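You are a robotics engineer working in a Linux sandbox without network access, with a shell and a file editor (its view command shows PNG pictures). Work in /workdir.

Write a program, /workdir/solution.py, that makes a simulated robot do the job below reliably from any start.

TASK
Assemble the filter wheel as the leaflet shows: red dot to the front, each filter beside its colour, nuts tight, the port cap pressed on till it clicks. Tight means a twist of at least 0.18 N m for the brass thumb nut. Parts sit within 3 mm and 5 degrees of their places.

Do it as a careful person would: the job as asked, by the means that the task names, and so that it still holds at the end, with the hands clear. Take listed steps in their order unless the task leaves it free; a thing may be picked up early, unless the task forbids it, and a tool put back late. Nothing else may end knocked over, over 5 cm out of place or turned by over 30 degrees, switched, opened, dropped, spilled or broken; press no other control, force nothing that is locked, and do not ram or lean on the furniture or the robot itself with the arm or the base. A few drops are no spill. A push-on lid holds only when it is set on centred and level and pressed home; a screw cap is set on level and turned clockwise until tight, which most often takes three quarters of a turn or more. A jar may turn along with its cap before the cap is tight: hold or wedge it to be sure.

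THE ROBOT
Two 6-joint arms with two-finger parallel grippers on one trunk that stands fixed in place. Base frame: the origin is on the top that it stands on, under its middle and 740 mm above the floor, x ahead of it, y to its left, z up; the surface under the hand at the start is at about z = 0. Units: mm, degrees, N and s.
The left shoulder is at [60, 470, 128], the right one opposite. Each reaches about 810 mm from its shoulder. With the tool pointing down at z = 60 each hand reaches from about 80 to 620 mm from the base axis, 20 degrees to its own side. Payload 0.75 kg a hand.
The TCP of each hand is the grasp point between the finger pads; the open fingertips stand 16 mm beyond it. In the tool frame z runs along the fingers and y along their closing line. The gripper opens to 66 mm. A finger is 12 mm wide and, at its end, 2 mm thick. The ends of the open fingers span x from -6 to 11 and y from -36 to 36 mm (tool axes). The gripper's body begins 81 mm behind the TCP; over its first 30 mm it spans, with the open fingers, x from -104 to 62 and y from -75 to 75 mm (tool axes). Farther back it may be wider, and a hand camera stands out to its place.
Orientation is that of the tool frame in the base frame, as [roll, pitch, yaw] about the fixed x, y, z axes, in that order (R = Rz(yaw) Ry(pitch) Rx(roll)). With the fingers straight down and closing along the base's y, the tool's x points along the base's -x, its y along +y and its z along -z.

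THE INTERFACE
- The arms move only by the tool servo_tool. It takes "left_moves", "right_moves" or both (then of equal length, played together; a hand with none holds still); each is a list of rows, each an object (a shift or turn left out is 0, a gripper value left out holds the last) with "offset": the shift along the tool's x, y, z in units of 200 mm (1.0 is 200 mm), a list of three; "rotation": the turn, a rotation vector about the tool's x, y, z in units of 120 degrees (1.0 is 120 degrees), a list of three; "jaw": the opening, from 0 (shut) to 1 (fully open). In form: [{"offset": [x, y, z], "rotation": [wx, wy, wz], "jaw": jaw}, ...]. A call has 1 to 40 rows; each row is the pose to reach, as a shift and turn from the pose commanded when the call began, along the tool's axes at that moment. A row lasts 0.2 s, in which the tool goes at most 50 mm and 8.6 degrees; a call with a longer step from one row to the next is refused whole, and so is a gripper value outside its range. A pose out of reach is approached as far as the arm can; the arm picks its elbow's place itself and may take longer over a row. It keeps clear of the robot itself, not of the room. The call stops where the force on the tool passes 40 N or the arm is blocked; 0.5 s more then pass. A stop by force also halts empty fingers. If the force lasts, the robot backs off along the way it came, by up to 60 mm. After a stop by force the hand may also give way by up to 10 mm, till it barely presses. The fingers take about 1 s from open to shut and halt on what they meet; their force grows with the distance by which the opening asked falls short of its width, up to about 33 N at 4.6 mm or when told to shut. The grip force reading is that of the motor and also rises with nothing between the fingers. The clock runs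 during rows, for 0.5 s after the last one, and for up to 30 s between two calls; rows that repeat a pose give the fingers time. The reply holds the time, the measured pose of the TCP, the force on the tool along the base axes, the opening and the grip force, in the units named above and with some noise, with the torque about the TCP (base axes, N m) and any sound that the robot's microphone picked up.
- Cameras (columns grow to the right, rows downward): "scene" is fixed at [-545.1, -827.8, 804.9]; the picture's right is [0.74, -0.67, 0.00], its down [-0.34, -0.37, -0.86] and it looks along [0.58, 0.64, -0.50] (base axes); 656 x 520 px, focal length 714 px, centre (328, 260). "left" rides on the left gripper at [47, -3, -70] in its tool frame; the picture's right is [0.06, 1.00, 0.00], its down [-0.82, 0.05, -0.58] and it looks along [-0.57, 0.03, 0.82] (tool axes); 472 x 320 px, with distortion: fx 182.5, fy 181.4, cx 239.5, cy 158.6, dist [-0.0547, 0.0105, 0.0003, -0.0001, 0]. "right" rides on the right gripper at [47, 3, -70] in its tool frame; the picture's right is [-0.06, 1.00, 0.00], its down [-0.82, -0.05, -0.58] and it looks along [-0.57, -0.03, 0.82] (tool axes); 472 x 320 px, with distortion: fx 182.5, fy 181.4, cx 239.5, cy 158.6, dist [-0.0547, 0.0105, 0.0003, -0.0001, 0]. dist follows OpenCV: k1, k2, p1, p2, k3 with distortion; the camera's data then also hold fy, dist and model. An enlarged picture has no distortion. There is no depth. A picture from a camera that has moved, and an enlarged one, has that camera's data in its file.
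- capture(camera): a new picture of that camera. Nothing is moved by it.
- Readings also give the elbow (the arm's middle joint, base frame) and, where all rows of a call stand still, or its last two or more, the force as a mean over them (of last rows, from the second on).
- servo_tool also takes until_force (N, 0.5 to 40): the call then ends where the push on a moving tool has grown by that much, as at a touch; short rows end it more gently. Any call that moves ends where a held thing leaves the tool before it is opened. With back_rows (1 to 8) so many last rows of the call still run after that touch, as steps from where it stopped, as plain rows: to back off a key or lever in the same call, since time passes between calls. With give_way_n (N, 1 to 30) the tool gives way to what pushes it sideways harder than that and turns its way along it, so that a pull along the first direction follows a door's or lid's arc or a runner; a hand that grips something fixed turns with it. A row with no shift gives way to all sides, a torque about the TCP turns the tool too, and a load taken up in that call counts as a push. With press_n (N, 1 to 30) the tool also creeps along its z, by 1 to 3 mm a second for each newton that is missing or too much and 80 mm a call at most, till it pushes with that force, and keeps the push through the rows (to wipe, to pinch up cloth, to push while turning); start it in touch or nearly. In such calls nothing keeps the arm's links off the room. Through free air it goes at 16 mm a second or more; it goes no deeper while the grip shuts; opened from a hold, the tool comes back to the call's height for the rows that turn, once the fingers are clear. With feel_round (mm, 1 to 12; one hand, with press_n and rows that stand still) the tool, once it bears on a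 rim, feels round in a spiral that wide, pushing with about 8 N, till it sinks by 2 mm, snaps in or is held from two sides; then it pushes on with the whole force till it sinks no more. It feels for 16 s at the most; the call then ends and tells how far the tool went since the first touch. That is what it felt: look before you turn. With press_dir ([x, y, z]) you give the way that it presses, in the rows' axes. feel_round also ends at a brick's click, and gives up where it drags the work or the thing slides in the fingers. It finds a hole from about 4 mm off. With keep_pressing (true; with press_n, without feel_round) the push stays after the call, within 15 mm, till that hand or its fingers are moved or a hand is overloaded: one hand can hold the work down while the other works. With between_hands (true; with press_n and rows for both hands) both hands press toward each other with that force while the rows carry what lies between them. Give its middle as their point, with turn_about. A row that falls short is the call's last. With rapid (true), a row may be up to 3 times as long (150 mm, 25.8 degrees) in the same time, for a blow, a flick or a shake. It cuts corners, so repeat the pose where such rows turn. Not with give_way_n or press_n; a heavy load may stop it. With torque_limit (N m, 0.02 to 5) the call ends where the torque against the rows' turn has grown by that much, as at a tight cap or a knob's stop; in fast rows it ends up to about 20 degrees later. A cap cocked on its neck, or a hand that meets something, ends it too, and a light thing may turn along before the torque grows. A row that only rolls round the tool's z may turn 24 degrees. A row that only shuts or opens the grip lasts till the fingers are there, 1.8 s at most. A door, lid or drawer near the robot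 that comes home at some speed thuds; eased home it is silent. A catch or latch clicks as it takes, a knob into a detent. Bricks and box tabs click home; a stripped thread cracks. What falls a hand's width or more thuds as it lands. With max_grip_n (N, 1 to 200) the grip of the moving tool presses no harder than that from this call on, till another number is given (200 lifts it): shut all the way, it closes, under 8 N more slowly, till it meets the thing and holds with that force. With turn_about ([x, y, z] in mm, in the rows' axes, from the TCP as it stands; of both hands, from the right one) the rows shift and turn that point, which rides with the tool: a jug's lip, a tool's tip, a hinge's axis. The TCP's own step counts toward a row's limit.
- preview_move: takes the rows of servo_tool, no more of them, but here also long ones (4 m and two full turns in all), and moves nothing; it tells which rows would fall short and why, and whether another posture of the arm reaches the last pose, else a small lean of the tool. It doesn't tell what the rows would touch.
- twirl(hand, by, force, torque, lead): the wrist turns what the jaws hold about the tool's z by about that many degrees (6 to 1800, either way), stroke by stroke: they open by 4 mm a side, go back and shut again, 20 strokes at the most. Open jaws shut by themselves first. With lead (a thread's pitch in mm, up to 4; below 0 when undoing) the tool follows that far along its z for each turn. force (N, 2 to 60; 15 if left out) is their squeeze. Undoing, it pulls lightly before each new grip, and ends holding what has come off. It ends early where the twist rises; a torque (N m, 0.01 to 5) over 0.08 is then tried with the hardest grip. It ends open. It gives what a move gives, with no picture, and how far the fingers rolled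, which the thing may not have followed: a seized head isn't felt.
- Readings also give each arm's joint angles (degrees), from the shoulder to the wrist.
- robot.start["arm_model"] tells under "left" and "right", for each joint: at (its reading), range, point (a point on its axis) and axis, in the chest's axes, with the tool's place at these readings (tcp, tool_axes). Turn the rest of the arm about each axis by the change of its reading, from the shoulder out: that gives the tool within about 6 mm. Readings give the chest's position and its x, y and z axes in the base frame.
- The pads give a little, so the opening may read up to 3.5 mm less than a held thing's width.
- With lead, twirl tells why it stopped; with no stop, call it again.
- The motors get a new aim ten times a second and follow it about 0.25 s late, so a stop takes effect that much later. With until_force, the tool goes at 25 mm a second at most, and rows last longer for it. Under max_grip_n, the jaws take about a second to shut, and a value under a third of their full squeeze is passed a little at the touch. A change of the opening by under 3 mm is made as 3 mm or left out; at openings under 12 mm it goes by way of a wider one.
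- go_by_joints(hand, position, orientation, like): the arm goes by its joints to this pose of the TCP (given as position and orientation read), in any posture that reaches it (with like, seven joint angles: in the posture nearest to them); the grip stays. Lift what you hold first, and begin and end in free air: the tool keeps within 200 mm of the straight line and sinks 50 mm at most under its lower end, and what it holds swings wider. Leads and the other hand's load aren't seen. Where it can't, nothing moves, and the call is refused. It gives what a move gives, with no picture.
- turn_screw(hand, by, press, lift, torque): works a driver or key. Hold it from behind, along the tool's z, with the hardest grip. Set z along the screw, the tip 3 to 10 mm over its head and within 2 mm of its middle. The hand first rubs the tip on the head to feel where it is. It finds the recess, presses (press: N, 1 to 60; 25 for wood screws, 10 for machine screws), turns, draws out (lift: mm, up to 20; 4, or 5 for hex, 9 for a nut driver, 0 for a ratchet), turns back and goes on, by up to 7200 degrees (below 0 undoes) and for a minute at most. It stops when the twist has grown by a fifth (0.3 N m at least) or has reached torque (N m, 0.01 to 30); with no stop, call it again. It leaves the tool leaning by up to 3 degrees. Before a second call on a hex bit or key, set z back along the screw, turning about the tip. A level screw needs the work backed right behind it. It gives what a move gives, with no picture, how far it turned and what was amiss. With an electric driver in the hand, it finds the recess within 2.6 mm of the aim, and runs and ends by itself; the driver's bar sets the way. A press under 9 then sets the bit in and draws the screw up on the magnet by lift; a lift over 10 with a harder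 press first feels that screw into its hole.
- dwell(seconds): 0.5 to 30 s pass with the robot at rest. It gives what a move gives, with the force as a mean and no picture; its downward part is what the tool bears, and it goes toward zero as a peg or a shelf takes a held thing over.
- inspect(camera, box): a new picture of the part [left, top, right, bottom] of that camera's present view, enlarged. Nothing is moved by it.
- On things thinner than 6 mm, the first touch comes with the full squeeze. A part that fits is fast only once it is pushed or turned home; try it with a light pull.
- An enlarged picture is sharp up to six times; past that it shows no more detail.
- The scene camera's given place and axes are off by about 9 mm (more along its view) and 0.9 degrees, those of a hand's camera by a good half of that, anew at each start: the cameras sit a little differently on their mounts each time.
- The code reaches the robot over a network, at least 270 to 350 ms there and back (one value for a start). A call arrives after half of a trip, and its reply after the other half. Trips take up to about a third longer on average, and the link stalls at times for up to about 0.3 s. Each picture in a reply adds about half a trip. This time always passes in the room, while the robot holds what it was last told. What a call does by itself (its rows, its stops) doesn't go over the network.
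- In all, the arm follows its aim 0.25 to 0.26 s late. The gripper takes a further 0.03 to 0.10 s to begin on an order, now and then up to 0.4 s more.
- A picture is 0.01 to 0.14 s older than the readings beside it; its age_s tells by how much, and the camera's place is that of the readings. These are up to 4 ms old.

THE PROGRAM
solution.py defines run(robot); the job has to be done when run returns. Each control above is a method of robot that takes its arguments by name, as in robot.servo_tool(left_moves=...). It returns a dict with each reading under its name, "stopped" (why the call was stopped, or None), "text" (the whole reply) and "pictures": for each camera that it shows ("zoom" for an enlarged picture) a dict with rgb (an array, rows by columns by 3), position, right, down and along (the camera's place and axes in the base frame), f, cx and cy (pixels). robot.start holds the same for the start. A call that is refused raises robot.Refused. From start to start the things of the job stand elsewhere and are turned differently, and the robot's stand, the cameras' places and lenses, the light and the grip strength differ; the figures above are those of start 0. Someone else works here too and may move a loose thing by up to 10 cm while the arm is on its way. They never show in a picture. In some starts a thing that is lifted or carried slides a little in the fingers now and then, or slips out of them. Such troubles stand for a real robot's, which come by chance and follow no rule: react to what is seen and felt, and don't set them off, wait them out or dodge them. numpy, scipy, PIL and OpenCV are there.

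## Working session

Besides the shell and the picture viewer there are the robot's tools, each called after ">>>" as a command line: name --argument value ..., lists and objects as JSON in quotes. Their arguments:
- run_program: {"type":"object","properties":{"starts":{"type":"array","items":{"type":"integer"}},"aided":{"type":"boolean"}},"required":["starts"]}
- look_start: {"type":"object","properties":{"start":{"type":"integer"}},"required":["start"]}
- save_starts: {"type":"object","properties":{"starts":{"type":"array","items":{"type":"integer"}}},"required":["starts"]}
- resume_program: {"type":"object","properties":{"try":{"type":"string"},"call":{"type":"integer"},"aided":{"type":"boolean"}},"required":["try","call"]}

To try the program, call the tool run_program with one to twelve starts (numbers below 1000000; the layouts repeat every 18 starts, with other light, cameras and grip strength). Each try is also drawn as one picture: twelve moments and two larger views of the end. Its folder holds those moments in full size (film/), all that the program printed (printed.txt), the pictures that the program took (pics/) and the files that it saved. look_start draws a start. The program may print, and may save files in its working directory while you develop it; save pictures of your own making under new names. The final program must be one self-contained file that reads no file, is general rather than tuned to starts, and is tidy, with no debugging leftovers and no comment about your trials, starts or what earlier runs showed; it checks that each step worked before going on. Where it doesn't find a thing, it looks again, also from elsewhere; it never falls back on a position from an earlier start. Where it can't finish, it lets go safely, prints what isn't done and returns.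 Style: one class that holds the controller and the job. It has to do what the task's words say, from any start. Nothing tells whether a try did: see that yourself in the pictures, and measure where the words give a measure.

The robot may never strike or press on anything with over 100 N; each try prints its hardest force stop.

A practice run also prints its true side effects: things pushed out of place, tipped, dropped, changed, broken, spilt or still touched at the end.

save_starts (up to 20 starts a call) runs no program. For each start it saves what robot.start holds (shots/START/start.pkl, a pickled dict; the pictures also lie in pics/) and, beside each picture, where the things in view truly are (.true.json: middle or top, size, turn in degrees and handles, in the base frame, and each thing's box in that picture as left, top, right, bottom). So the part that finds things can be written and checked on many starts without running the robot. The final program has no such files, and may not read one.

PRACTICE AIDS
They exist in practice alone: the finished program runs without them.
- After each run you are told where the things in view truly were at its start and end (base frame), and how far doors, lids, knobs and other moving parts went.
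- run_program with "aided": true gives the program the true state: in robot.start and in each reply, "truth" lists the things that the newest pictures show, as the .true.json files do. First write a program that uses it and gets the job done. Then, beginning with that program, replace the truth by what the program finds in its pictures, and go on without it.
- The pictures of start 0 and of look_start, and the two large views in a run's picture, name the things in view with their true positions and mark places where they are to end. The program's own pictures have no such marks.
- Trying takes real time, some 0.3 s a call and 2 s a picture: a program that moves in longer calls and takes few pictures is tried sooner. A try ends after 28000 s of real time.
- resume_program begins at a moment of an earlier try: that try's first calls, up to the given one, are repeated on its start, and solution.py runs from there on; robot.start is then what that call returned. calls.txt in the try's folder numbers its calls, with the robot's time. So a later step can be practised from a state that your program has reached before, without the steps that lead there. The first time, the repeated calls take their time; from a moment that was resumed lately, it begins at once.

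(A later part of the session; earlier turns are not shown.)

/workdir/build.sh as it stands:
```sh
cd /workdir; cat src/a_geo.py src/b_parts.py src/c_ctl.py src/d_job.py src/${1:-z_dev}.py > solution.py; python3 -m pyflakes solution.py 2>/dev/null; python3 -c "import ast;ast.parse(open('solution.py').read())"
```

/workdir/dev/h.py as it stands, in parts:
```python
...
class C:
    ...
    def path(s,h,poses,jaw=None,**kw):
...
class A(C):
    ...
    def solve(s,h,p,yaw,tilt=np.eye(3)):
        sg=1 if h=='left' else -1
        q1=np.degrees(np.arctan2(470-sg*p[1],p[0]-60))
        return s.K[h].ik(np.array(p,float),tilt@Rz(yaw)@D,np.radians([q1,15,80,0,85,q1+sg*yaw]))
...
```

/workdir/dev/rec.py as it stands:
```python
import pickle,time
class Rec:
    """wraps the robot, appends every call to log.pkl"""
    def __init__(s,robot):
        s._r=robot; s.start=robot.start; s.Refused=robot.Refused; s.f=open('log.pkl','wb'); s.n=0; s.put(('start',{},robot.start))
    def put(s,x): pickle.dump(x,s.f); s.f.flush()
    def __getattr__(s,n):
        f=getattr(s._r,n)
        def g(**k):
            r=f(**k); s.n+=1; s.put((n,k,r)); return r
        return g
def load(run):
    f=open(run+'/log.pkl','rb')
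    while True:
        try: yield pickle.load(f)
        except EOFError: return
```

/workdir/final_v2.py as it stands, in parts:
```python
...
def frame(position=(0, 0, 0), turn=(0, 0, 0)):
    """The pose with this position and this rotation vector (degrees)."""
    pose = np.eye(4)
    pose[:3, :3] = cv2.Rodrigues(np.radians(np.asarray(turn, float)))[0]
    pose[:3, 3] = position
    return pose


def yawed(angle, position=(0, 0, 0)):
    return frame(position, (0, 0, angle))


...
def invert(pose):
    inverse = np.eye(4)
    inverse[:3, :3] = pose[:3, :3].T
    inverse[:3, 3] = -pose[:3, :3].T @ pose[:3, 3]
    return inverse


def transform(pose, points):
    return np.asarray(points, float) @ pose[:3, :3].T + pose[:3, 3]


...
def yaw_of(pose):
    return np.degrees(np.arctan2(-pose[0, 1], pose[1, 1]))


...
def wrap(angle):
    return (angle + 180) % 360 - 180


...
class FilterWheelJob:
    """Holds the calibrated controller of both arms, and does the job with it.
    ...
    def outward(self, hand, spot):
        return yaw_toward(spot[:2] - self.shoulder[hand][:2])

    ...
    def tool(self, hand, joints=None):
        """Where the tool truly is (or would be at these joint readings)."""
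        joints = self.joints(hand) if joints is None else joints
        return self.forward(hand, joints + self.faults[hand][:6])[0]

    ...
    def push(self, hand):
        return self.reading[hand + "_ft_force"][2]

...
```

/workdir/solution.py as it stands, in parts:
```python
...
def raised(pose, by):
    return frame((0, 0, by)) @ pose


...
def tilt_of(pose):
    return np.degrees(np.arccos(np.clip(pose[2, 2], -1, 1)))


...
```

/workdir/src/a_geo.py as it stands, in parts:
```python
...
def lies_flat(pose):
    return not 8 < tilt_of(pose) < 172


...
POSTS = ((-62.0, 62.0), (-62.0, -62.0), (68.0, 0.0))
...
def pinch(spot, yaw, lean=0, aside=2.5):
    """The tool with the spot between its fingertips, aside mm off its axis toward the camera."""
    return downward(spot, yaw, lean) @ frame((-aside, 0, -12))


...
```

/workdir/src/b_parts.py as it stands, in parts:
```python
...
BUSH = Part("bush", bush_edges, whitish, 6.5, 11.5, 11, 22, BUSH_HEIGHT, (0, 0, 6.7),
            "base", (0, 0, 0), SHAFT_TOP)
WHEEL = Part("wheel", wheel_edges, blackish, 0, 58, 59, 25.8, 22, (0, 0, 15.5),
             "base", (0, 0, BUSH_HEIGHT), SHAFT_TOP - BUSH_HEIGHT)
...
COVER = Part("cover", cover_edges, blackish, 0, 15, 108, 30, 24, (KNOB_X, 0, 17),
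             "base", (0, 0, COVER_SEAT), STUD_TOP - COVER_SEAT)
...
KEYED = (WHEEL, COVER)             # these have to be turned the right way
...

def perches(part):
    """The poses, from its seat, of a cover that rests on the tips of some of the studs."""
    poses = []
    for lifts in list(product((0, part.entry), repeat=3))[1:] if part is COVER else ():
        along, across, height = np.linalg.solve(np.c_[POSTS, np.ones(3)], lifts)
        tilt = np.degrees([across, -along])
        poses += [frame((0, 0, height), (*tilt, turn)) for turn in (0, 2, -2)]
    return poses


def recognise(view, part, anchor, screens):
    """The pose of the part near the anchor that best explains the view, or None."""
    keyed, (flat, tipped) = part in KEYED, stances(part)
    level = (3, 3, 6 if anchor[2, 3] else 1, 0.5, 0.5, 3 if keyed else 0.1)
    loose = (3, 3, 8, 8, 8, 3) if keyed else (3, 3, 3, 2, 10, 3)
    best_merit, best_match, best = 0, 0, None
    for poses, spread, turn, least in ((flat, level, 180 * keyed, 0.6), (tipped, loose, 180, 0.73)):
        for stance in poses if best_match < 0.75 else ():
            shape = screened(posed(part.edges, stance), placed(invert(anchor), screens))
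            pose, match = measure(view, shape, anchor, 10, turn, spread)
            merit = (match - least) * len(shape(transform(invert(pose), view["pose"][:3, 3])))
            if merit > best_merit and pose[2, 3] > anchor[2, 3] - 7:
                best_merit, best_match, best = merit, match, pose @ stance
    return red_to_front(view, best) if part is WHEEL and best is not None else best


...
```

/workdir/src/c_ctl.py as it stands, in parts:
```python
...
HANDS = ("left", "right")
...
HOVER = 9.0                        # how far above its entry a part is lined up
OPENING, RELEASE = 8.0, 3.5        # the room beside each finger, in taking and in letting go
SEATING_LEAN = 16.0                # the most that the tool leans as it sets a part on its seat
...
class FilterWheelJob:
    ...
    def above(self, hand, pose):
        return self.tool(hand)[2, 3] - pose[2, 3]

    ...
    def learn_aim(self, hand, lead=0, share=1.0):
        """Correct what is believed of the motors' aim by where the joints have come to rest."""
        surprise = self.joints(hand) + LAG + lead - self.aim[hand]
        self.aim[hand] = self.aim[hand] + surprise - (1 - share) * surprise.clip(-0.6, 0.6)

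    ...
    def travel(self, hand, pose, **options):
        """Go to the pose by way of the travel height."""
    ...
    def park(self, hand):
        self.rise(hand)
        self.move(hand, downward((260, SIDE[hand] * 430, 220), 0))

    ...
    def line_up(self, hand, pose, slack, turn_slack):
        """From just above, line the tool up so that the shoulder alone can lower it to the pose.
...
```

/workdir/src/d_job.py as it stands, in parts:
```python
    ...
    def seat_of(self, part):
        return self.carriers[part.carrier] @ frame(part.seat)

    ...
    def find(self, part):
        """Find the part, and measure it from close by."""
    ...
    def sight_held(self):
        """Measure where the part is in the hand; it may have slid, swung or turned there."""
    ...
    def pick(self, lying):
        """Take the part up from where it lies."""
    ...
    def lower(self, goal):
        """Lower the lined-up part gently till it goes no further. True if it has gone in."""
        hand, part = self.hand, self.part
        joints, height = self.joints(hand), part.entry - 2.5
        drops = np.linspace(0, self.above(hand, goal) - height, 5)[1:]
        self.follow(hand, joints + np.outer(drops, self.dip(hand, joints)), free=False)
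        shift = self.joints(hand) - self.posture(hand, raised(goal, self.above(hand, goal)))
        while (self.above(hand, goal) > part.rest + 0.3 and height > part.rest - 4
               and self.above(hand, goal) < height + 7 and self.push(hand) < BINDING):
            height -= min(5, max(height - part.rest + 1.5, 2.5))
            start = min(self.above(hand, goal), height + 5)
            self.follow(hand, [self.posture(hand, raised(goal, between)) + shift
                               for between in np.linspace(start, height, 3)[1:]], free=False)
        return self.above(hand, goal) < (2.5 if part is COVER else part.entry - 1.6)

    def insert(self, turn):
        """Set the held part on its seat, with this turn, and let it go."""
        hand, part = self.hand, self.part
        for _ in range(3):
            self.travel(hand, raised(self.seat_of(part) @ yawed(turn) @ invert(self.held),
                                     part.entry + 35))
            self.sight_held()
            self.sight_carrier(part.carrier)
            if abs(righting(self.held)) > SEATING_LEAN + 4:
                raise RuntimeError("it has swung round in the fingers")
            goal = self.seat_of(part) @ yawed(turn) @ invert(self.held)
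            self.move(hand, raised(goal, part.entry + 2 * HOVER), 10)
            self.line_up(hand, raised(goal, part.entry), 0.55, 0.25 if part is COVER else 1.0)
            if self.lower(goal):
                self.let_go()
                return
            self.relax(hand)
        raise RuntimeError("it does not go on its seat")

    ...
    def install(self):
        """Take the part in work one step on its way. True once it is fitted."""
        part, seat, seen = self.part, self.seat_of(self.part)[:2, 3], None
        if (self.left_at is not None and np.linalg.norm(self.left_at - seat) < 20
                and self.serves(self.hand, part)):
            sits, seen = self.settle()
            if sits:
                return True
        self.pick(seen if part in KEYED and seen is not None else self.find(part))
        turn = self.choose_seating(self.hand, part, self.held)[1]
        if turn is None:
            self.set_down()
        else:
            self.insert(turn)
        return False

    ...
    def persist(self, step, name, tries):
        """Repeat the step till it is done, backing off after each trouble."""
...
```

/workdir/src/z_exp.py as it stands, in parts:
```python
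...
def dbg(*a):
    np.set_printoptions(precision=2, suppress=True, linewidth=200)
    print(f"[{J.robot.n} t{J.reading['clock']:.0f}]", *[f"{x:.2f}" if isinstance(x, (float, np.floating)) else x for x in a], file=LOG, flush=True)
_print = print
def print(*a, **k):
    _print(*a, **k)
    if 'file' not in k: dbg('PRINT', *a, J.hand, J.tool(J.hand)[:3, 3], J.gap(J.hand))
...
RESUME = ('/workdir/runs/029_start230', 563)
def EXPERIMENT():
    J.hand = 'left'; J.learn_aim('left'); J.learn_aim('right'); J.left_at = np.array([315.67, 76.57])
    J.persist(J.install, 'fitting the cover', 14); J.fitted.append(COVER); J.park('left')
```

```bash
cd /workdir && cat > /tmp/b.py <<'E'
import sys,pickle,glob,re,numpy as np
sys.path[:0]=['/workdir','/workdir/dev']
import final_v2 as S
from rec import load
np.set_printoptions(precision=1,suppress=True,linewidth=220)
for run in sorted(glob.glob('/workdir/runs/029_*')+glob.glob('/workdir/runs/028_*')):
    st=sorted(glob.glob(run+'/state_*.pkl'),key=lambda f:int(f.split('_')[-1][:-4]))[1]
    J=S.FilterWheelJob.__new__(S.FilterWheelJob); J.__dict__.update(pickle.load(open(st,'rb')))
    L=[];part=None
    for l in open(run+'/dbg.txt'):
        if '====' in l: part=l.split('====')[1].strip()
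        m=re.match(r'\[(\d+) t\d+\] lower (\w+) (\d+) \[(.*?)\]',l)
        if m and part in('fitting the bush','fitting the wheel'): L.append((part,int(m[1]),m[2],int(m[3]),np.array(m[4].split(),float)))
    R={}
    for i,(n,k,r) in enumerate(load(run)):
        if n=='servo_tool': R[i]=('left' if 'left_moves' in k else 'right',r)
        if i>L[-1][1]: break
    for part,n,ok,k,d in L:
        h,J.reading=R[n]; goal=J.tool(h)@S.invert(S.frame(d[:3],d[3:])); lev=S.yawed(S.yaw_of(goal),goal[:3,3])
        s=f"{run[-3:]} {part[12:]:5} {h[0]} {ok:5} {k} out {S.wrap(S.yaw_of(goal)-J.outward(h,goal[:3,3])):4.0f}"
        for i in range(n-k,min(n,n-k+2)+1):
            J.reading=R[i][1]; s+=f" | {S.transform(S.invert(lev),J.tool(h)[:3,3])} F{J.push(h):.0f}"
        print(s)
E
python /tmp/b.py | sort -k2,2 -k5,5n
```

```text
216 bush  l True  2 out   -1 | [ 1.2 -0.1 42.6] F-0 | [ 0.4  0.4 30.9] F0 | [ 1.4  0.7 29.1] F9
219 bush  l True  2 out   -1 | [ 0.4  0.1 38.6] F1 | [-0.   0.4 31.4] F0 | [ 0.1  0.6 30.1] F12
223 bush  r True  2 out   -2 | [ 0.9 -0.1 37.3] F1 | [ 1.1 -0.6 32.1] F2 | [ 1.8 -0.7 30.2] F11
232 bush  l True  2 out   -2 | [ 0.7 -0.1 40.6] F-0 | [ 0.4  0.1 31.6] F1 | [ 0.8  0.2 30. ] F12
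242 bush  l True  2 out    4 | [ 0.5  0.2 37.5] F-2 | [-0.1 -0.1 31.4] F1 | [ 0.4  0.3 30.5] F14
220 bush  l True  3 out   -1 | [ 1.4 -0.1 42.7] F3 | [ 0.5 -0.4 30.8] F1 | [ 0.6 -0.  25.6] F5
233 bush  l True  3 out   -1 | [ 0.1 -0.1 38.7] F-1 | [-1.   0.4 31.8] F2 | [ 0.5  0.3 30.9] F6
239 bush  l True  3 out    3 | [ 1.3  0.5 43.8] F-2 | [ 0.   0.4 31.6] F-0 | [ 0.8  0.2 28.7] F2
227 bush  l True  7 out    2 | [ 0.4 -0.4 40.1] F1 | [-0.6 -0.2 31. ] F2 | [-0.6 -0.1 25.9] F3
217 bush  l True  8 out   33 | [ 0.8 -0.2 43.4] F-2 | [ 0.3  0.4 30.4] F1 | [ 0.5  0.1 25.9] F3
230 bush  l True  8 out   -1 | [ 0.9 -0.8 40.5] F-0 | [ 0.2 -0.8 32. ] F2 | [-0.6  0.6 25.4] F2
238 bush  l True  8 out    4 | [ 1.1  0.  42.2] F0 | [-0.3  0.1 29.9] F2 | [-0.7 -0.  26. ] F2
202 bush  l True  9 out   -1 | [ 0.4 -0.  39.1] F0 | [-1.1  0.  31.9] F1 | [-0.6 -0.1 27.7] F3
219 wheel l False 2 out   59 | [ 0.4 -1.3 32.6] F-0 | [-0.2 -0.8 21.8] F1 | [ 0.1 -0.8 20.9] F15
223 wheel r True  2 out  -85 | [-0.2  0.8 28.6] F-2 | [-0.1  0.9 21.1] F1 | [ 0.1  0.7 20.4] F15
227 wheel l False 2 out  -43 | [ 1.1  1.  33.7] F-3 | [ 0.7  0.8 22.3] F-1 | [ 1.5  0.6 21.4] F14
232 wheel l False 2 out  -64 | [-0.2  1.2 31.8] F-4 | [-0.3  0.8 22.2] F0 | [ 0.7  1.2 21.7] F13
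242 wheel l False 2 out   68 | [ 0.2 -0.2 29.2] F-3 | [ 0.3 -0.3 22.4] F-1 | [ 1.1 -0.8 20.9] F12
216 wheel l True  4 out   -0 | [ 0.6 -0.3 34.3] F-1 | [-0.1 -0.  23.2] F-1 | [ 1.1  0.3 20.9] F7
202 wheel l True  6 out  146 | [-0.7 -0.4 32.6] F-1 | [-0.1  0.4 21.8] F0 | [ 0.1 -0.2 14.6] F-0
217 wheel l True  6 out   76 | [-0.3 -0.9 33.6] F1 | [ 0.1  0.3 21.1] F0 | [ 0.4 -0.6 20.3] F8
220 wheel l True  6 out   26 | [ 0.3  0.  32. ] F-3 | [-1.2  0.4 20.9] F-2 | [-0.6 -0.3 17.4] F2
227 wheel l True  6 out  -43 | [ 0.7  1.  29.9] F-2 | [ 0.7  0.4 21.3] F1 | [ 0.4  0.1 15.6] F2
232 wheel l True  6 out  -65 | [ 0.2  1.  30.9] F-1 | [ 0.   0.2 21. ] F-1 | [ 0.   0.  15.6] F2
233 wheel l True  6 out  -54 | [ 0.5  0.2 31.4] F-2 | [ 0.6 -0.5 23.6] F1 | [ 0.3 -0.5 17. ] F0
238 wheel l True  6 out   26 | [ 1.2 -0.3 34.5] F2 | [-0.3  0.4 20.2] F-2 | [ 0.1  0.3 17.1] F2
239 wheel l True  6 out  -90 | [ 0.5  1.2 33.8] F-3 | [ 0.3  0.8 23.3] F1 | [ 0.3 -0.  16.7] F1
242 wheel l True  6 out   68 | [ 0.4 -0.7 31.2] F-2 | [ 0.2  0.5 21.6] F-1 | [ 0.4  0.5 16.4] F1
219 wheel l True  7 out   59 | [ 0.3  0.1 30.3] F-3 | [-0.4  0.2 23.8] F0 | [-0.3  0.6 18.3] F2
230 wheel l True  7 out   -1 | [ 0.7 -0.5 30.8] F-2 | [-0.3 -1.  21.5] F-1 | [-0.3  0.8 18. ] F1
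```

```bash
cd /workdir && python - <<'E'
import re
p='src/b_parts.py'; s=open(p).read()
old=s[s.index('def perches(part):'):s.index('def recognise(')]
new='''def perches(part):
    """The poses, from its seat, in which the part may hang on the tips of the shaft or studs."""
    poses = []
    for tilt, way in product((10, 20), POCKET_WAYS) if part in (BUSH, WHEEL) else ():
        poses.append(frame((0, 0, part.entry - 4), (*tilt * way, 0)))
    for lifts in list(product((0, part.entry), repeat=3))[1:] if part is COVER else ():
        along, across, height = np.linalg.solve(np.c_[POSTS, np.ones(3)], lifts)
        tilt = np.degrees([across, -along])
        poses += [frame((0, 0, height), (*tilt, turn)) for turn in (0, 2, -2)]
    return poses


'''
s=s.replace(old,new); open(p,'w').write(s)
p='src/d_job.py'; s=open(p).read()
s=s.replace('''        """Lower the lined-up part gently till it goes no further. True if it has gone in."""''',
'''        """Lower the lined-up part gently till it goes no further. True if it has gone in.

        A part that is held up near the shaft's tip may have swung in the fingers instead.
        """''')
s=s.replace('''        return self.above(hand, goal) < (2.5 if part is COVER else part.entry - 1.6)
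''','''        if self.above(hand, goal) > (2.5 if part is COVER else part.entry - 1.6):
            return False
        if self.above(hand, goal) > 12:
            self.sight_held()
        return lies_flat(self.tool(hand) @ self.held)
''')
s=s.replace("self.pick(seen if part in KEYED and seen is not None else self.find(part))","self.pick(seen if seen is not None and perches(part) else self.find(part))")
open(p,'w').write(s)
d=open('src/z_dev.py').read()
open('src/z_exp.py','w').write(d+'''
def EXPERIMENT():
    J.robot.start = dict(pickle.load(open('/workdir/shots/%d/start.pkl' % START, 'rb')))
''')
E
ls shots | tr '\n' ' '
```

```text
0 1 10 11 112 12 13 14 15 156 16 17 18 19 2 20 21 22 23 24 25 26 27 28 29 3 30 31 32 33 34 35 36 37 38 39 4 40 41 42 43 44 45 46 47 48 49 5 50 51 52 53 6 7 8 9 
```

>>> save_starts --starts '[256,268]'

```text
shots/256: start.pkl, pics/000_scene.true.json, pics/000_right.true.json, pics/000_left.true.json
shots/268: start.pkl, pics/000_scene.true.json, pics/000_right.true.json, pics/000_left.true.json
```

```bash
cd /workdir && python - <<'E'
d=open('src/z_dev.py').read()
open('src/z_exp.py','w').write(d+'''
def run(robot):
    global J
    R = Rec(robot); now = robot.start
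    for n in (256, 268):
        st = pickle.load(open('/workdir/shots/%d/start.pkl' % n, 'rb'))
        if np.allclose(st['chest position'], now['chest position']) and np.allclose(st['chest axes'], now['chest axes']): break
    R.start = st; J = C(R); J.reading = R.dwell(seconds=0.5); dbg('finding', n)
    try:
        for h in HANDS: J.learn_aim(h)
        J.persist(J.prepare, "finding the base", 3)
        seat = J.seat_of(BUSH)[:3, 3]
        J.travel('left', pinch(seat + (0, 0, 70), J.outward('left', seat)))
        J.part, J.left_at = BUSH, seat[:2]
        J.persist(J.install, "fitting the bush", 14); J.park('left')
    except Exception:
        dbg(traceback.format_exc()); _print(traceback.format_exc()[-300:])
''')
E
sh build.sh z_exp; python - <<'E'
import pickle
for n in (256,268):
    s=pickle.load(open(f'/workdir/shots/{n}/start.pkl','rb')); print(s['chest position'],s['chest axes'])
E
```

```text
[0.0, -0.1, 128.1] [[1.0, -0.0004, 0.0], [0.0004, 1.0, 0.0], [0.0, 0.0, 1.0]]
[0.1, -0.0, 128.0] [[1.0, -0.0004, 0.0], [0.0004, 1.0, 0.0], [0.0, 0.0, 1.0]]
```

```bash
cd /workdir && python - <<'E'
s=open('src/z_exp.py').read()
a=s.index("    for n in (256, 268):"); b=s.index("    R.start = st;")
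s=s[:a]+"    n = START; st = pickle.load(open('/workdir/shots/%d/start.pkl' % n, 'rb'))\n"+s[b:]+"START = 256\n"
open('src/z_exp.py','w').write(s)
E
sh build.sh z_exp; tail -18 solution.py
```

```text
        dbg(traceback.format_exc()); _print(traceback.format_exc()[-300:])
    _print(len(J.fitted), 'cpu', round(time.process_time()))

def run(robot):
    global J
    R = Rec(robot); now = robot.start
    n = START; st = pickle.load(open('/workdir/shots/%d/start.pkl' % n, 'rb'))
    R.start = st; J = C(R); J.reading = R.dwell(seconds=0.5); dbg('finding', n)
    try:
        for h in HANDS: J.learn_aim(h)
        J.persist(J.prepare, "finding the base", 3)
        seat = J.seat_of(BUSH)[:3, 3]
        J.travel('left', pinch(seat + (0, 0, 70), J.outward('left', seat)))
        J.part, J.left_at = BUSH, seat[:2]
        J.persist(J.install, "fitting the bush", 14); J.park('left')
    except Exception:
        dbg(traceback.format_exc()); _print(traceback.format_exc()[-300:])
START = 256
```

>>> resume_program --try "031_start256" --call 139

```text
start 256: the program ran to its end; ended at 590 s after 189 calls; force stops 0; side effects: none; picture: runs/033_start256/film.png
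truly, at the start (base frame, mm): thrust bush middle [400.0, -164.0, 5.0], turned 132.0 degrees; pocket wheel middle [225.0, -92.0, 11.0], turned -43.0 degrees; red filter cell middle [442.0, -47.0, 8.0], turned 81.0 degrees; orange filter cell middle [339.0, -368.0, 8.0], turned 153.0 degrees; yellow filter cell middle [121.0, -221.0, 8.0], turned -130.0 degrees; green filter cell middle [355.0, -42.0, 8.0], turned 26.0 degrees; teal filter cell middle [369.0, -264.0, 8.0], turned 15.0 degrees; blue filter cell middle [201.0, -248.0, 8.0], turned -100.0 degrees; purple filter cell middle [169.0, 29.0, 8.0], turned 88.0 degrees; grey filter cell middle [371.0, 166.0, 8.0], turned 161.0 degrees; clear wheel cover middle [235.0, 269.0, 13.0], turned -93.0 degrees; brass thumb nut middle [425.0, 166.0, 7.0], turned -38.0 degrees; brass thumb nut middle [358.0, 293.0, 7.0], turned -61.0 degrees; brass thumb nut middle [454.0, 348.0, 7.0], turned -116.0 degrees; port cap middle [370.0, 360.0, 6.0], turned -59.0 degrees; filter wheel leaflet middle [599.0, 75.0, 133.0], turned -90.0 degrees
truly, at the end (base frame, mm): thrust bush middle [305.0, 75.0, 31.0], turned 173.0 degrees; pocket wheel middle [225.0, -92.0, 11.0], turned -43.0 degrees; red filter cell middle [442.0, -47.0, 8.0], turned 81.0 degrees; orange filter cell middle [339.0, -368.0, 8.0], turned 153.0 degrees; yellow filter cell middle [121.0, -221.0, 8.0], turned -130.0 degrees; green filter cell middle [355.0, -42.0, 8.0], turned 26.0 degrees; teal filter cell middle [369.0, -264.0, 8.0], turned 15.0 degrees; blue filter cell middle [201.0, -248.0, 8.0], turned -100.0 degrees; purple filter cell middle [169.0, 29.0, 8.0], turned 88.0 degrees; grey filter cell middle [371.0, 166.0, 8.0], turned 161.0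 degrees; clear wheel cover middle [235.0, 269.0, 13.0], turned -93.0 degrees; brass thumb nut middle [425.0, 166.0, 7.0], turned -38.0 degrees; brass thumb nut middle [358.0, 293.0, 7.0], turned -61.0 degrees; brass thumb nut middle [454.0, 348.0, 7.0], turned -116.0 degrees; port cap middle [370.0, 360.0, 6.0], turned -59.0 degrees; beam splitter head middle [310.0, 425.0, 21.0], turned -90.0 degrees
```

```bash
cd /workdir && cut -c1-420 runs/033_start256/dbg.txt; ls runs/033_start256
```

```text
[1 t267] finding 256
[1 t267] ==== finding the base
[32 t328] survey
[57 t373] calib right True 10 [309.3  77.4  26.3   0.3   0. ] [ 0.    0.32 -0.5   1.01 -1.2  -2.15  1.46  1.36 10.02 -0.22 -0.17 -0.28]
[83 t425] calib left True 18 [303.9  80.1  26.3   0.8   0. ] [  0.21   0.29  -0.23  -2.89   2.06   0.12  -0.57  -6.73 -10.73   0.15   0.27  -0.42]
[88 t434] examine cover left [188. 274.] [0.37, 0.86] [230.2 273.1  -0.3  -1.7   0.1]
[92 t444] ==== fitting the bush
[94 t445] check [0.18, 0.18, 0.23, 0.21, 0.36, 1.0] [-0.09  0.08 28.52 18.97 11.61  0.  ]
[96 t448] carrier base [0.79] [-0.16  0.01  0.04 -0.06] 0.70
[97 t448] check [0.29, 0.27, 0.29, 0.22, 0.33, 0.38, 0.35, 0.41, 0.34, 0.38, 0.49, 0.62, 0.43, 0.59, 0.48, 0.98] [-0.05  0.19 28.65 19.51 11.81  1.03]
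[101 t455] arrive 3 [0.07 0.51 0.33]
[102 t457] cmd {'press_n': 6} [309.06  78.22  84.47] [-1.4  2.   3.6] 
[105 t460] check [0.19, 0.23, 0.22, 0.23, 0.29, 0.32, 0.35, 0.37, 0.28, 0.32, 0.5, 0.63, 0.42, 0.62, 0.44, 0.98] [-0.14  0.19 28.84 17.87 11.08  0.97]
[107 t463] carrier base [0.83] [-0.01 -0.08  0.09  0.07] 0.77
[108 t463] check [0.21, 0.18, 0.16, 0.16, 0.38, 1.0] [-0.02  0.4  28.86 17.4  11.03 -0.  ]
[113 t471] arrive 3 [0.09 0.15 1.11]
[116 t476] picked left [308.6  73.1  72.  -56.8 160. ] 20.80 grip 22.40
[119 t480] held [1.0, 1.0] [-0.35 -0.04  0.34] lean 0.52 0.65 [ 2.21 -0.06 17.86]
[120 t480] carrier base [0.89] [-0.16 -0.06 -0.07 -0.06] 0.71
[125 t495] line 4 [-1.43  0.22 -7.17  0.08 -0.99  0.23]
[128 t498] held [0.51, 0.96] [ 1.06  0.01 -0.43] lean 0.65 7.97 [ 3.28 -0.06 17.42]
[128 t498] lower True 3 [ -2.66   0.29 -30.38   0.09  -0.6    0.17] [0.5 1.9 9.5] 
[133 t505] check [0.23, 0.21, 0.23, 0.27, 0.42, 0.45, 0.34, 0.47, 0.44, 0.46, 0.4, 0.46, 0.33, 0.37, 0.41, 0.96] [-0.05  0.33 28.64 19.22 11.8   1.03]
[135 t507] carrier base [0.81] [-0.07  0.11 -0.08 -0.01] 0.70
[136 t507] check [0.27, 0.29, 0.32, 0.29, 0.34, 0.32, 0.38, 0.57, 0.35, 0.44, 0.37, 0.35, 0.32, 0.37, 0.35, 0.98] [ 0.27  0.45 28.72 19.49 11.59  1.01]
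[139 t514] arrive 2 [ 0.56  0.7  -2.04]
[140 t516] cmd {'press_n': 6} [304.46  74.25  84.33] [-1.6  1.5  2.9] 
[143 t519] check [0.24, 0.31, 0.23, 0.26, 0.38, 0.37, 0.3, 0.53, 0.4, 0.34, 0.31, 0.32, 0.29, 0.54, 0.44, 1.0] [ 0.22  0.28 28.63 18.93 11.52  1.01]
[145 t521] carrier base [0.83] [ 0.14 -0.15 -0.08  0.06] 0.76
[146 t521] check [0.19, 0.21, 0.24, 0.16, 0.37, 1.0] [ 0.02  0.27 28.72 18.2  11.7   0.  ]
[150 t528] arrive 2 [ 0.04 -0.07  0.72]
[153 t533] picked left [308.6  72.8  71.6 -56.5 160. ] 20.40 grip 22.00
[156 t537] held [1.0, 1.0] [-0.25  0.03  0.13] lean 1.57 1.67 [ 2.43  0.03 18.12]
[157 t537] carrier base [0.89] [ 0.18 -0.11  0.32 -0.01] 0.75
[161 t549] line 3 [-0.39 -0.25 -6.75  0.29 -0.88  0.45]
[164 t552] held [0.38, 0.89] [ 1.57 -0.05 -0.98] lean 1.67 12.25 [ 4.   -0.02 17.14]
[164 t552] lower False 3 [ -2.94   0.15 -29.77   0.32  -0.88   0.52] [ 0.7  1.4 11. ] 
[170 t560] held [0.85, 0.85] [-0.08 -0.01  0.1 ] lean 12.25 12.30 [ 3.92 -0.03 17.24]
[171 t560] carrier base [0.87] [-0.13  0.25  0.19 -0.07] 0.68
[173 t564] line 1 [ -3.59  -0.45 -10.25   0.01  -0.9   -0.09]
[181 t576] lower True 8 [ 0.59 -0.29  0.03  0.02  0.11  0.02] [ 1.5 -2.3  2.6] 
[186 t582] check [0.92, 0.92] [-0.65  0.2   0.06 -0.    0.01  0.  ]
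calls.txt
dbg.txt
film
film.png
fit_105_sight_seated.png
fit_107_sight_carrier.png
fit_108_sight_seated.png
fit_119_sight_held.png
fit_120_sight_carrier.png
fit_128_sight_held.png
fit_133_sight_seated.png
fit_135_sight_carrier.png
fit_136_sight_seated.png
fit_143_sight_seated.png
fit_145_sight_carrier.png
fit_146_sight_seated.png
fit_156_sight_held.png
fit_157_sight_carrier.png
fit_164_sight_held.png
fit_170_sight_held.png
fit_171_sight_carrier.png
fit_186_sight_seated.png
fit_88_recognise.png
fit_94_sight_seated.png
fit_96_sight_carrier.png
fit_97_sight_seated.png
fits.pkl
log.pkl
pics
printed.txt
solution.py
state_1.pkl
state_92.pkl
```

```bash
cd /workdir && cat > /tmp/c.py <<'E'
import sys,pickle,glob,re,numpy as np
sys.path[:0]=['/workdir','/workdir/dev']
import final_v2 as S
from rec import load
np.set_printoptions(precision=1,suppress=True,linewidth=220)
out={}
for run in sorted(sum([glob.glob('/workdir/runs/'+a+'_*') for a in sys.argv[1:]],[])):
    st=sorted(glob.glob(run+'/state_*.pkl'),key=lambda f:int(f.split('_')[-1][:-4]))[1]
    J=S.FilterWheelJob.__new__(S.FilterWheelJob); J.__dict__.update(pickle.load(open(st,'rb')))
    L=[];part=None
    for l in open(run+'/dbg.txt'):
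        if '====' in l: part=l.split('====')[1].strip()
        m=re.match(r'\[(\d+) t\d+\] lower (\w+) (\d+) \[(.*?)\]',l)
        if m: L.append((part,int(m[1]),m[2],int(m[3]),np.array(m[4].split(),float)))
    R={}
    for i,(n,k,r) in enumerate(load(run)):
        if n=='servo_tool': R[i]=('left' if 'left_moves' in k else 'right',r)
    for part,n,ok,k,d in L:
        P=[p for p in S.STEPS if p.name==part[12:]][0]
        h,J.reading=R[n]; goal=J.tool(h)@S.invert(S.frame(d[:3],d[3:])); lev=S.yawed(J.outward(h,goal[:3,3]),goal[:3,3])
        ps=[]
        for i in range(n-k+1,n+1):
            if i in R:
                J.reading=R[i][1]; ps.append(np.r_[S.transform(S.invert(lev),J.tool(h)[:3,3]),J.push(h)])
        out.setdefault(part.split()[-1],[]).append((ps[0][0],ps[0][1],ps[-1][2]-P.rest,ps[-1][0],ps[-1][3]))
for k,v in out.items():
    v=np.array(v); print(k,len(v))
    for lo,hi in((-9,-1),(-1,-.6),(-.6,-.3),(-.3,0),(0,.3),(.3,.6),(.6,9)):
        m=(v[:,0]>=lo)&(v[:,0]<hi)
        if m.any(): print(f'   radial {lo:4}..{hi:4}: n {m.sum():3} short {(v[m,2]>1.5).sum():3}  end radial {v[m,3].mean():.1f}  tang of short',v[m&(v[:,2]>1.5),1])
E
python /tmp/c.py 028 029
```

```text
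bush 13
   radial   -9..  -1: n   2 short   1  end radial 0.4  tang of short [0.4]
   radial   -1..-0.6: n   1 short   0  end radial -0.6  tang of short []
   radial -0.6..-0.3: n   1 short   0  end radial -0.8  tang of short []
   radial -0.3..   0: n   3 short   2  end radial 0.3  tang of short [ 0.4 -0.1]
   radial    0.. 0.3: n   2 short   1  end radial -0.1  tang of short [0.4]
   radial  0.3.. 0.6: n   3 short   3  end radial 0.9  tang of short [ 0.4 -0.4  0. ]
   radial  0.6..   9: n   1 short   1  end radial 1.8  tang of short [-0.7]
wheel 17
   radial   -9..  -1: n   1 short   0  end radial -0.5  tang of short []
   radial -0.6..-0.3: n   4 short   0  end radial -0.2  tang of short []
   radial -0.3..   0: n   4 short   1  end radial 0.6  tang of short [-0.]
   radial    0.. 0.3: n   1 short   0  end radial 0.1  tang of short []
   radial  0.3.. 0.6: n   2 short   2  end radial 0.9  tang of short [-0.6  0.2]
   radial  0.6..   9: n   5 short   3  end radial 0.8  tang of short [0.2 0.1 0.6]
cell 109
   radial   -9..  -1: n   9 short   0  end radial -1.1  tang of short []
   radial   -1..-0.6: n  11 short   0  end radial -0.1  tang of short []
   radial -0.6..-0.3: n  13 short   0  end radial -0.1  tang of short []
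   radial -0.3..   0: n  22 short   1  end radial 0.2  tang of short [0.2]
   radial    0.. 0.3: n  19 short   0  end radial 0.3  tang of short []
   radial  0.3.. 0.6: n  14 short   3  end radial 1.0  tang of short [ 0.4 -0.3  0.3]
   radial  0.6..   9: n  21 short   9  end radial 1.3  tang of short [ 0.1  0.4 -0.  -0.6  0.4 -0.2  0.  -0.1  0.1]
cover 17
   radial   -9..  -1: n   1 short   1  end radial -1.3  tang of short [0.1]
   radial -0.6..-0.3: n   4 short   0  end radial 0.5  tang of short []
   radial    0.. 0.3: n   4 short   1  end radial 0.7  tang of short [0.3]
   radial  0.3.. 0.6: n   2 short   0  end radial 0.8  tang of short []
   radial  0.6..   9: n   6 short   3  end radial 1.6  tang of short [-0.  -0.5  0. ]
nut 38
   radial   -1..-0.6: n   1 short   0  end radial -0.6  tang of short []
   radial -0.6..-0.3: n   9 short   0  end radial -0.2  tang of short []
   radial -0.3..   0: n   6 short   0  end radial 0.1  tang of short []
   radial    0.. 0.3: n   7 short   0  end radial 0.3  tang of short []
   radial  0.3.. 0.6: n  10 short   1  end radial 0.4  tang of short [-0.1]
   radial  0.6..   9: n   5 short   3  end radial 1.1  tang of short [0.3 0.1 0.3]
cap 12
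   radial   -1..-0.6: n   1 short   0  end radial -0.0  tang of short []
   radial -0.3..   0: n   2 short   0  end radial 0.3  tang of short []
   radial    0.. 0.3: n   4 short   0  end radial 0.3  tang of short []
   radial  0.3.. 0.6: n   2 short   0  end radial -0.3  tang of short []
   radial  0.6..   9: n   3 short   2  end radial 1.1  tang of short [-0.1  0.2]
```

```bash
cd /workdir && python - <<'E'
p='src/d_job.py'; s=open(p).read()
s=s.replace("        return lies_flat(self.tool(hand) @ self.held)\n","        return tilt_of(self.tool(hand) @ self.held) < 4\n")
s=s.replace('''            self.line_up(hand, raised(goal, part.entry), 0.55, 0.25 if part is COVER else 1.0)
''','''            entry = transform(yawed(self.outward(hand, goal[:3, 3])), (-YIELD, 0, part.entry))
            self.line_up(hand, frame(entry) @ goal, 0.55, 0.25 if part is COVER else 1.0)
''')
open(p,'w').write(s)
p='src/c_ctl.py'; s=open(p).read()
s=s.replace('''OPENING, RELEASE =''','''YIELD = 0.6                        # how far the arm gives outward as a part meets its seat
OPENING, RELEASE =''',1)
open(p,'w').write(s)
E
sh build.sh z_dev; grep -n "def lower" -A48 solution.py | head -60
```

```text
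1443:    def lower(self, goal):
1444-        """Lower the lined-up part gently till it goes no further. True if it has gone in.
1445-
1446-        A part that is held up near the shaft's tip may have swung in the fingers instead.
1447-        """
1448-        hand, part = self.hand, self.part
1449-        joints, height = self.joints(hand), part.entry - 2.5
1450-        drops = np.linspace(0, self.above(hand, goal) - height, 5)[1:]
1451-        self.follow(hand, joints + np.outer(drops, self.dip(hand, joints)), free=False)
1452-        shift = self.joints(hand) - self.posture(hand, raised(goal, self.above(hand, goal)))
1453-        while (self.above(hand, goal) > part.rest + 0.3 and height > part.rest - 4
1454-               and self.above(hand, goal) < height + 7 and self.push(hand) < BINDING):
1455-            height -= min(5, max(height - part.rest + 1.5, 2.5))
1456-            start = min(self.above(hand, goal), height + 5)
1457-            self.follow(hand, [self.posture(hand, raised(goal, between)) + shift
1458-                               for between in np.linspace(start, height, 3)[1:]], free=False)
1459-        if self.above(hand, goal) > (2.5 if part is COVER else part.entry - 1.6):
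1460-            return False
1461-        if self.above(hand, goal) > 12:
1462-            self.sight_held()
1463-        return tilt_of(self.tool(hand) @ self.held) < 4
1464-
1465-    def insert(self, turn):
1466-        """Set the held part on its seat, with this turn, and let it go."""
1467-        hand, part = self.hand, self.part
1468-        for _ in range(3):
1469-            self.travel(hand, raised(self.seat_of(part) @ yawed(turn) @ invert(self.held),
1470-                                     part.entry + 35))
1471-            self.sight_held()
1472-            self.sight_carrier(part.carrier)
1473-            if abs(righting(self.held)) > SEATING_LEAN + 4:
1474-                raise RuntimeError("it has swung round in the fingers")
1475-            goal = self.seat_of(part) @ yawed(turn) @ invert(self.held)
1476-            self.move(hand, raised(goal, part.entry + 2 * HOVER), 10)
1477-            entry = transform(yawed(self.outward(hand, goal[:3, 3])), (-YIELD, 0, part.entry))
1478-            self.line_up(hand, frame(entry) @ goal, 0.55, 0.25 if part is COVER else 1.0)
1479-            if self.lower(goal):
1480-                self.let_go()
1481-                return
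1482-            self.relax(hand)
1483-        raise RuntimeError("it does not go on its seat")
1484-
1485-    def press(self, pose, forces):
1486-        """Press the part down with the fingertips, harder and harder unless it clicks."""
1487-        hand, part = self.hand, self.part
1488-        over = transform(pose, (0, 0, part.height)) + (0, 0, 9)
1489-        over = pinch(over, yaw_of(self.tool(hand)), aside=3.4)
1490-        self.move(hand, raised(over, 25), gap=min(part.width - 5, 20))
1491-        self.arrive(hand, over, (1.2, 1.2, 3))
```

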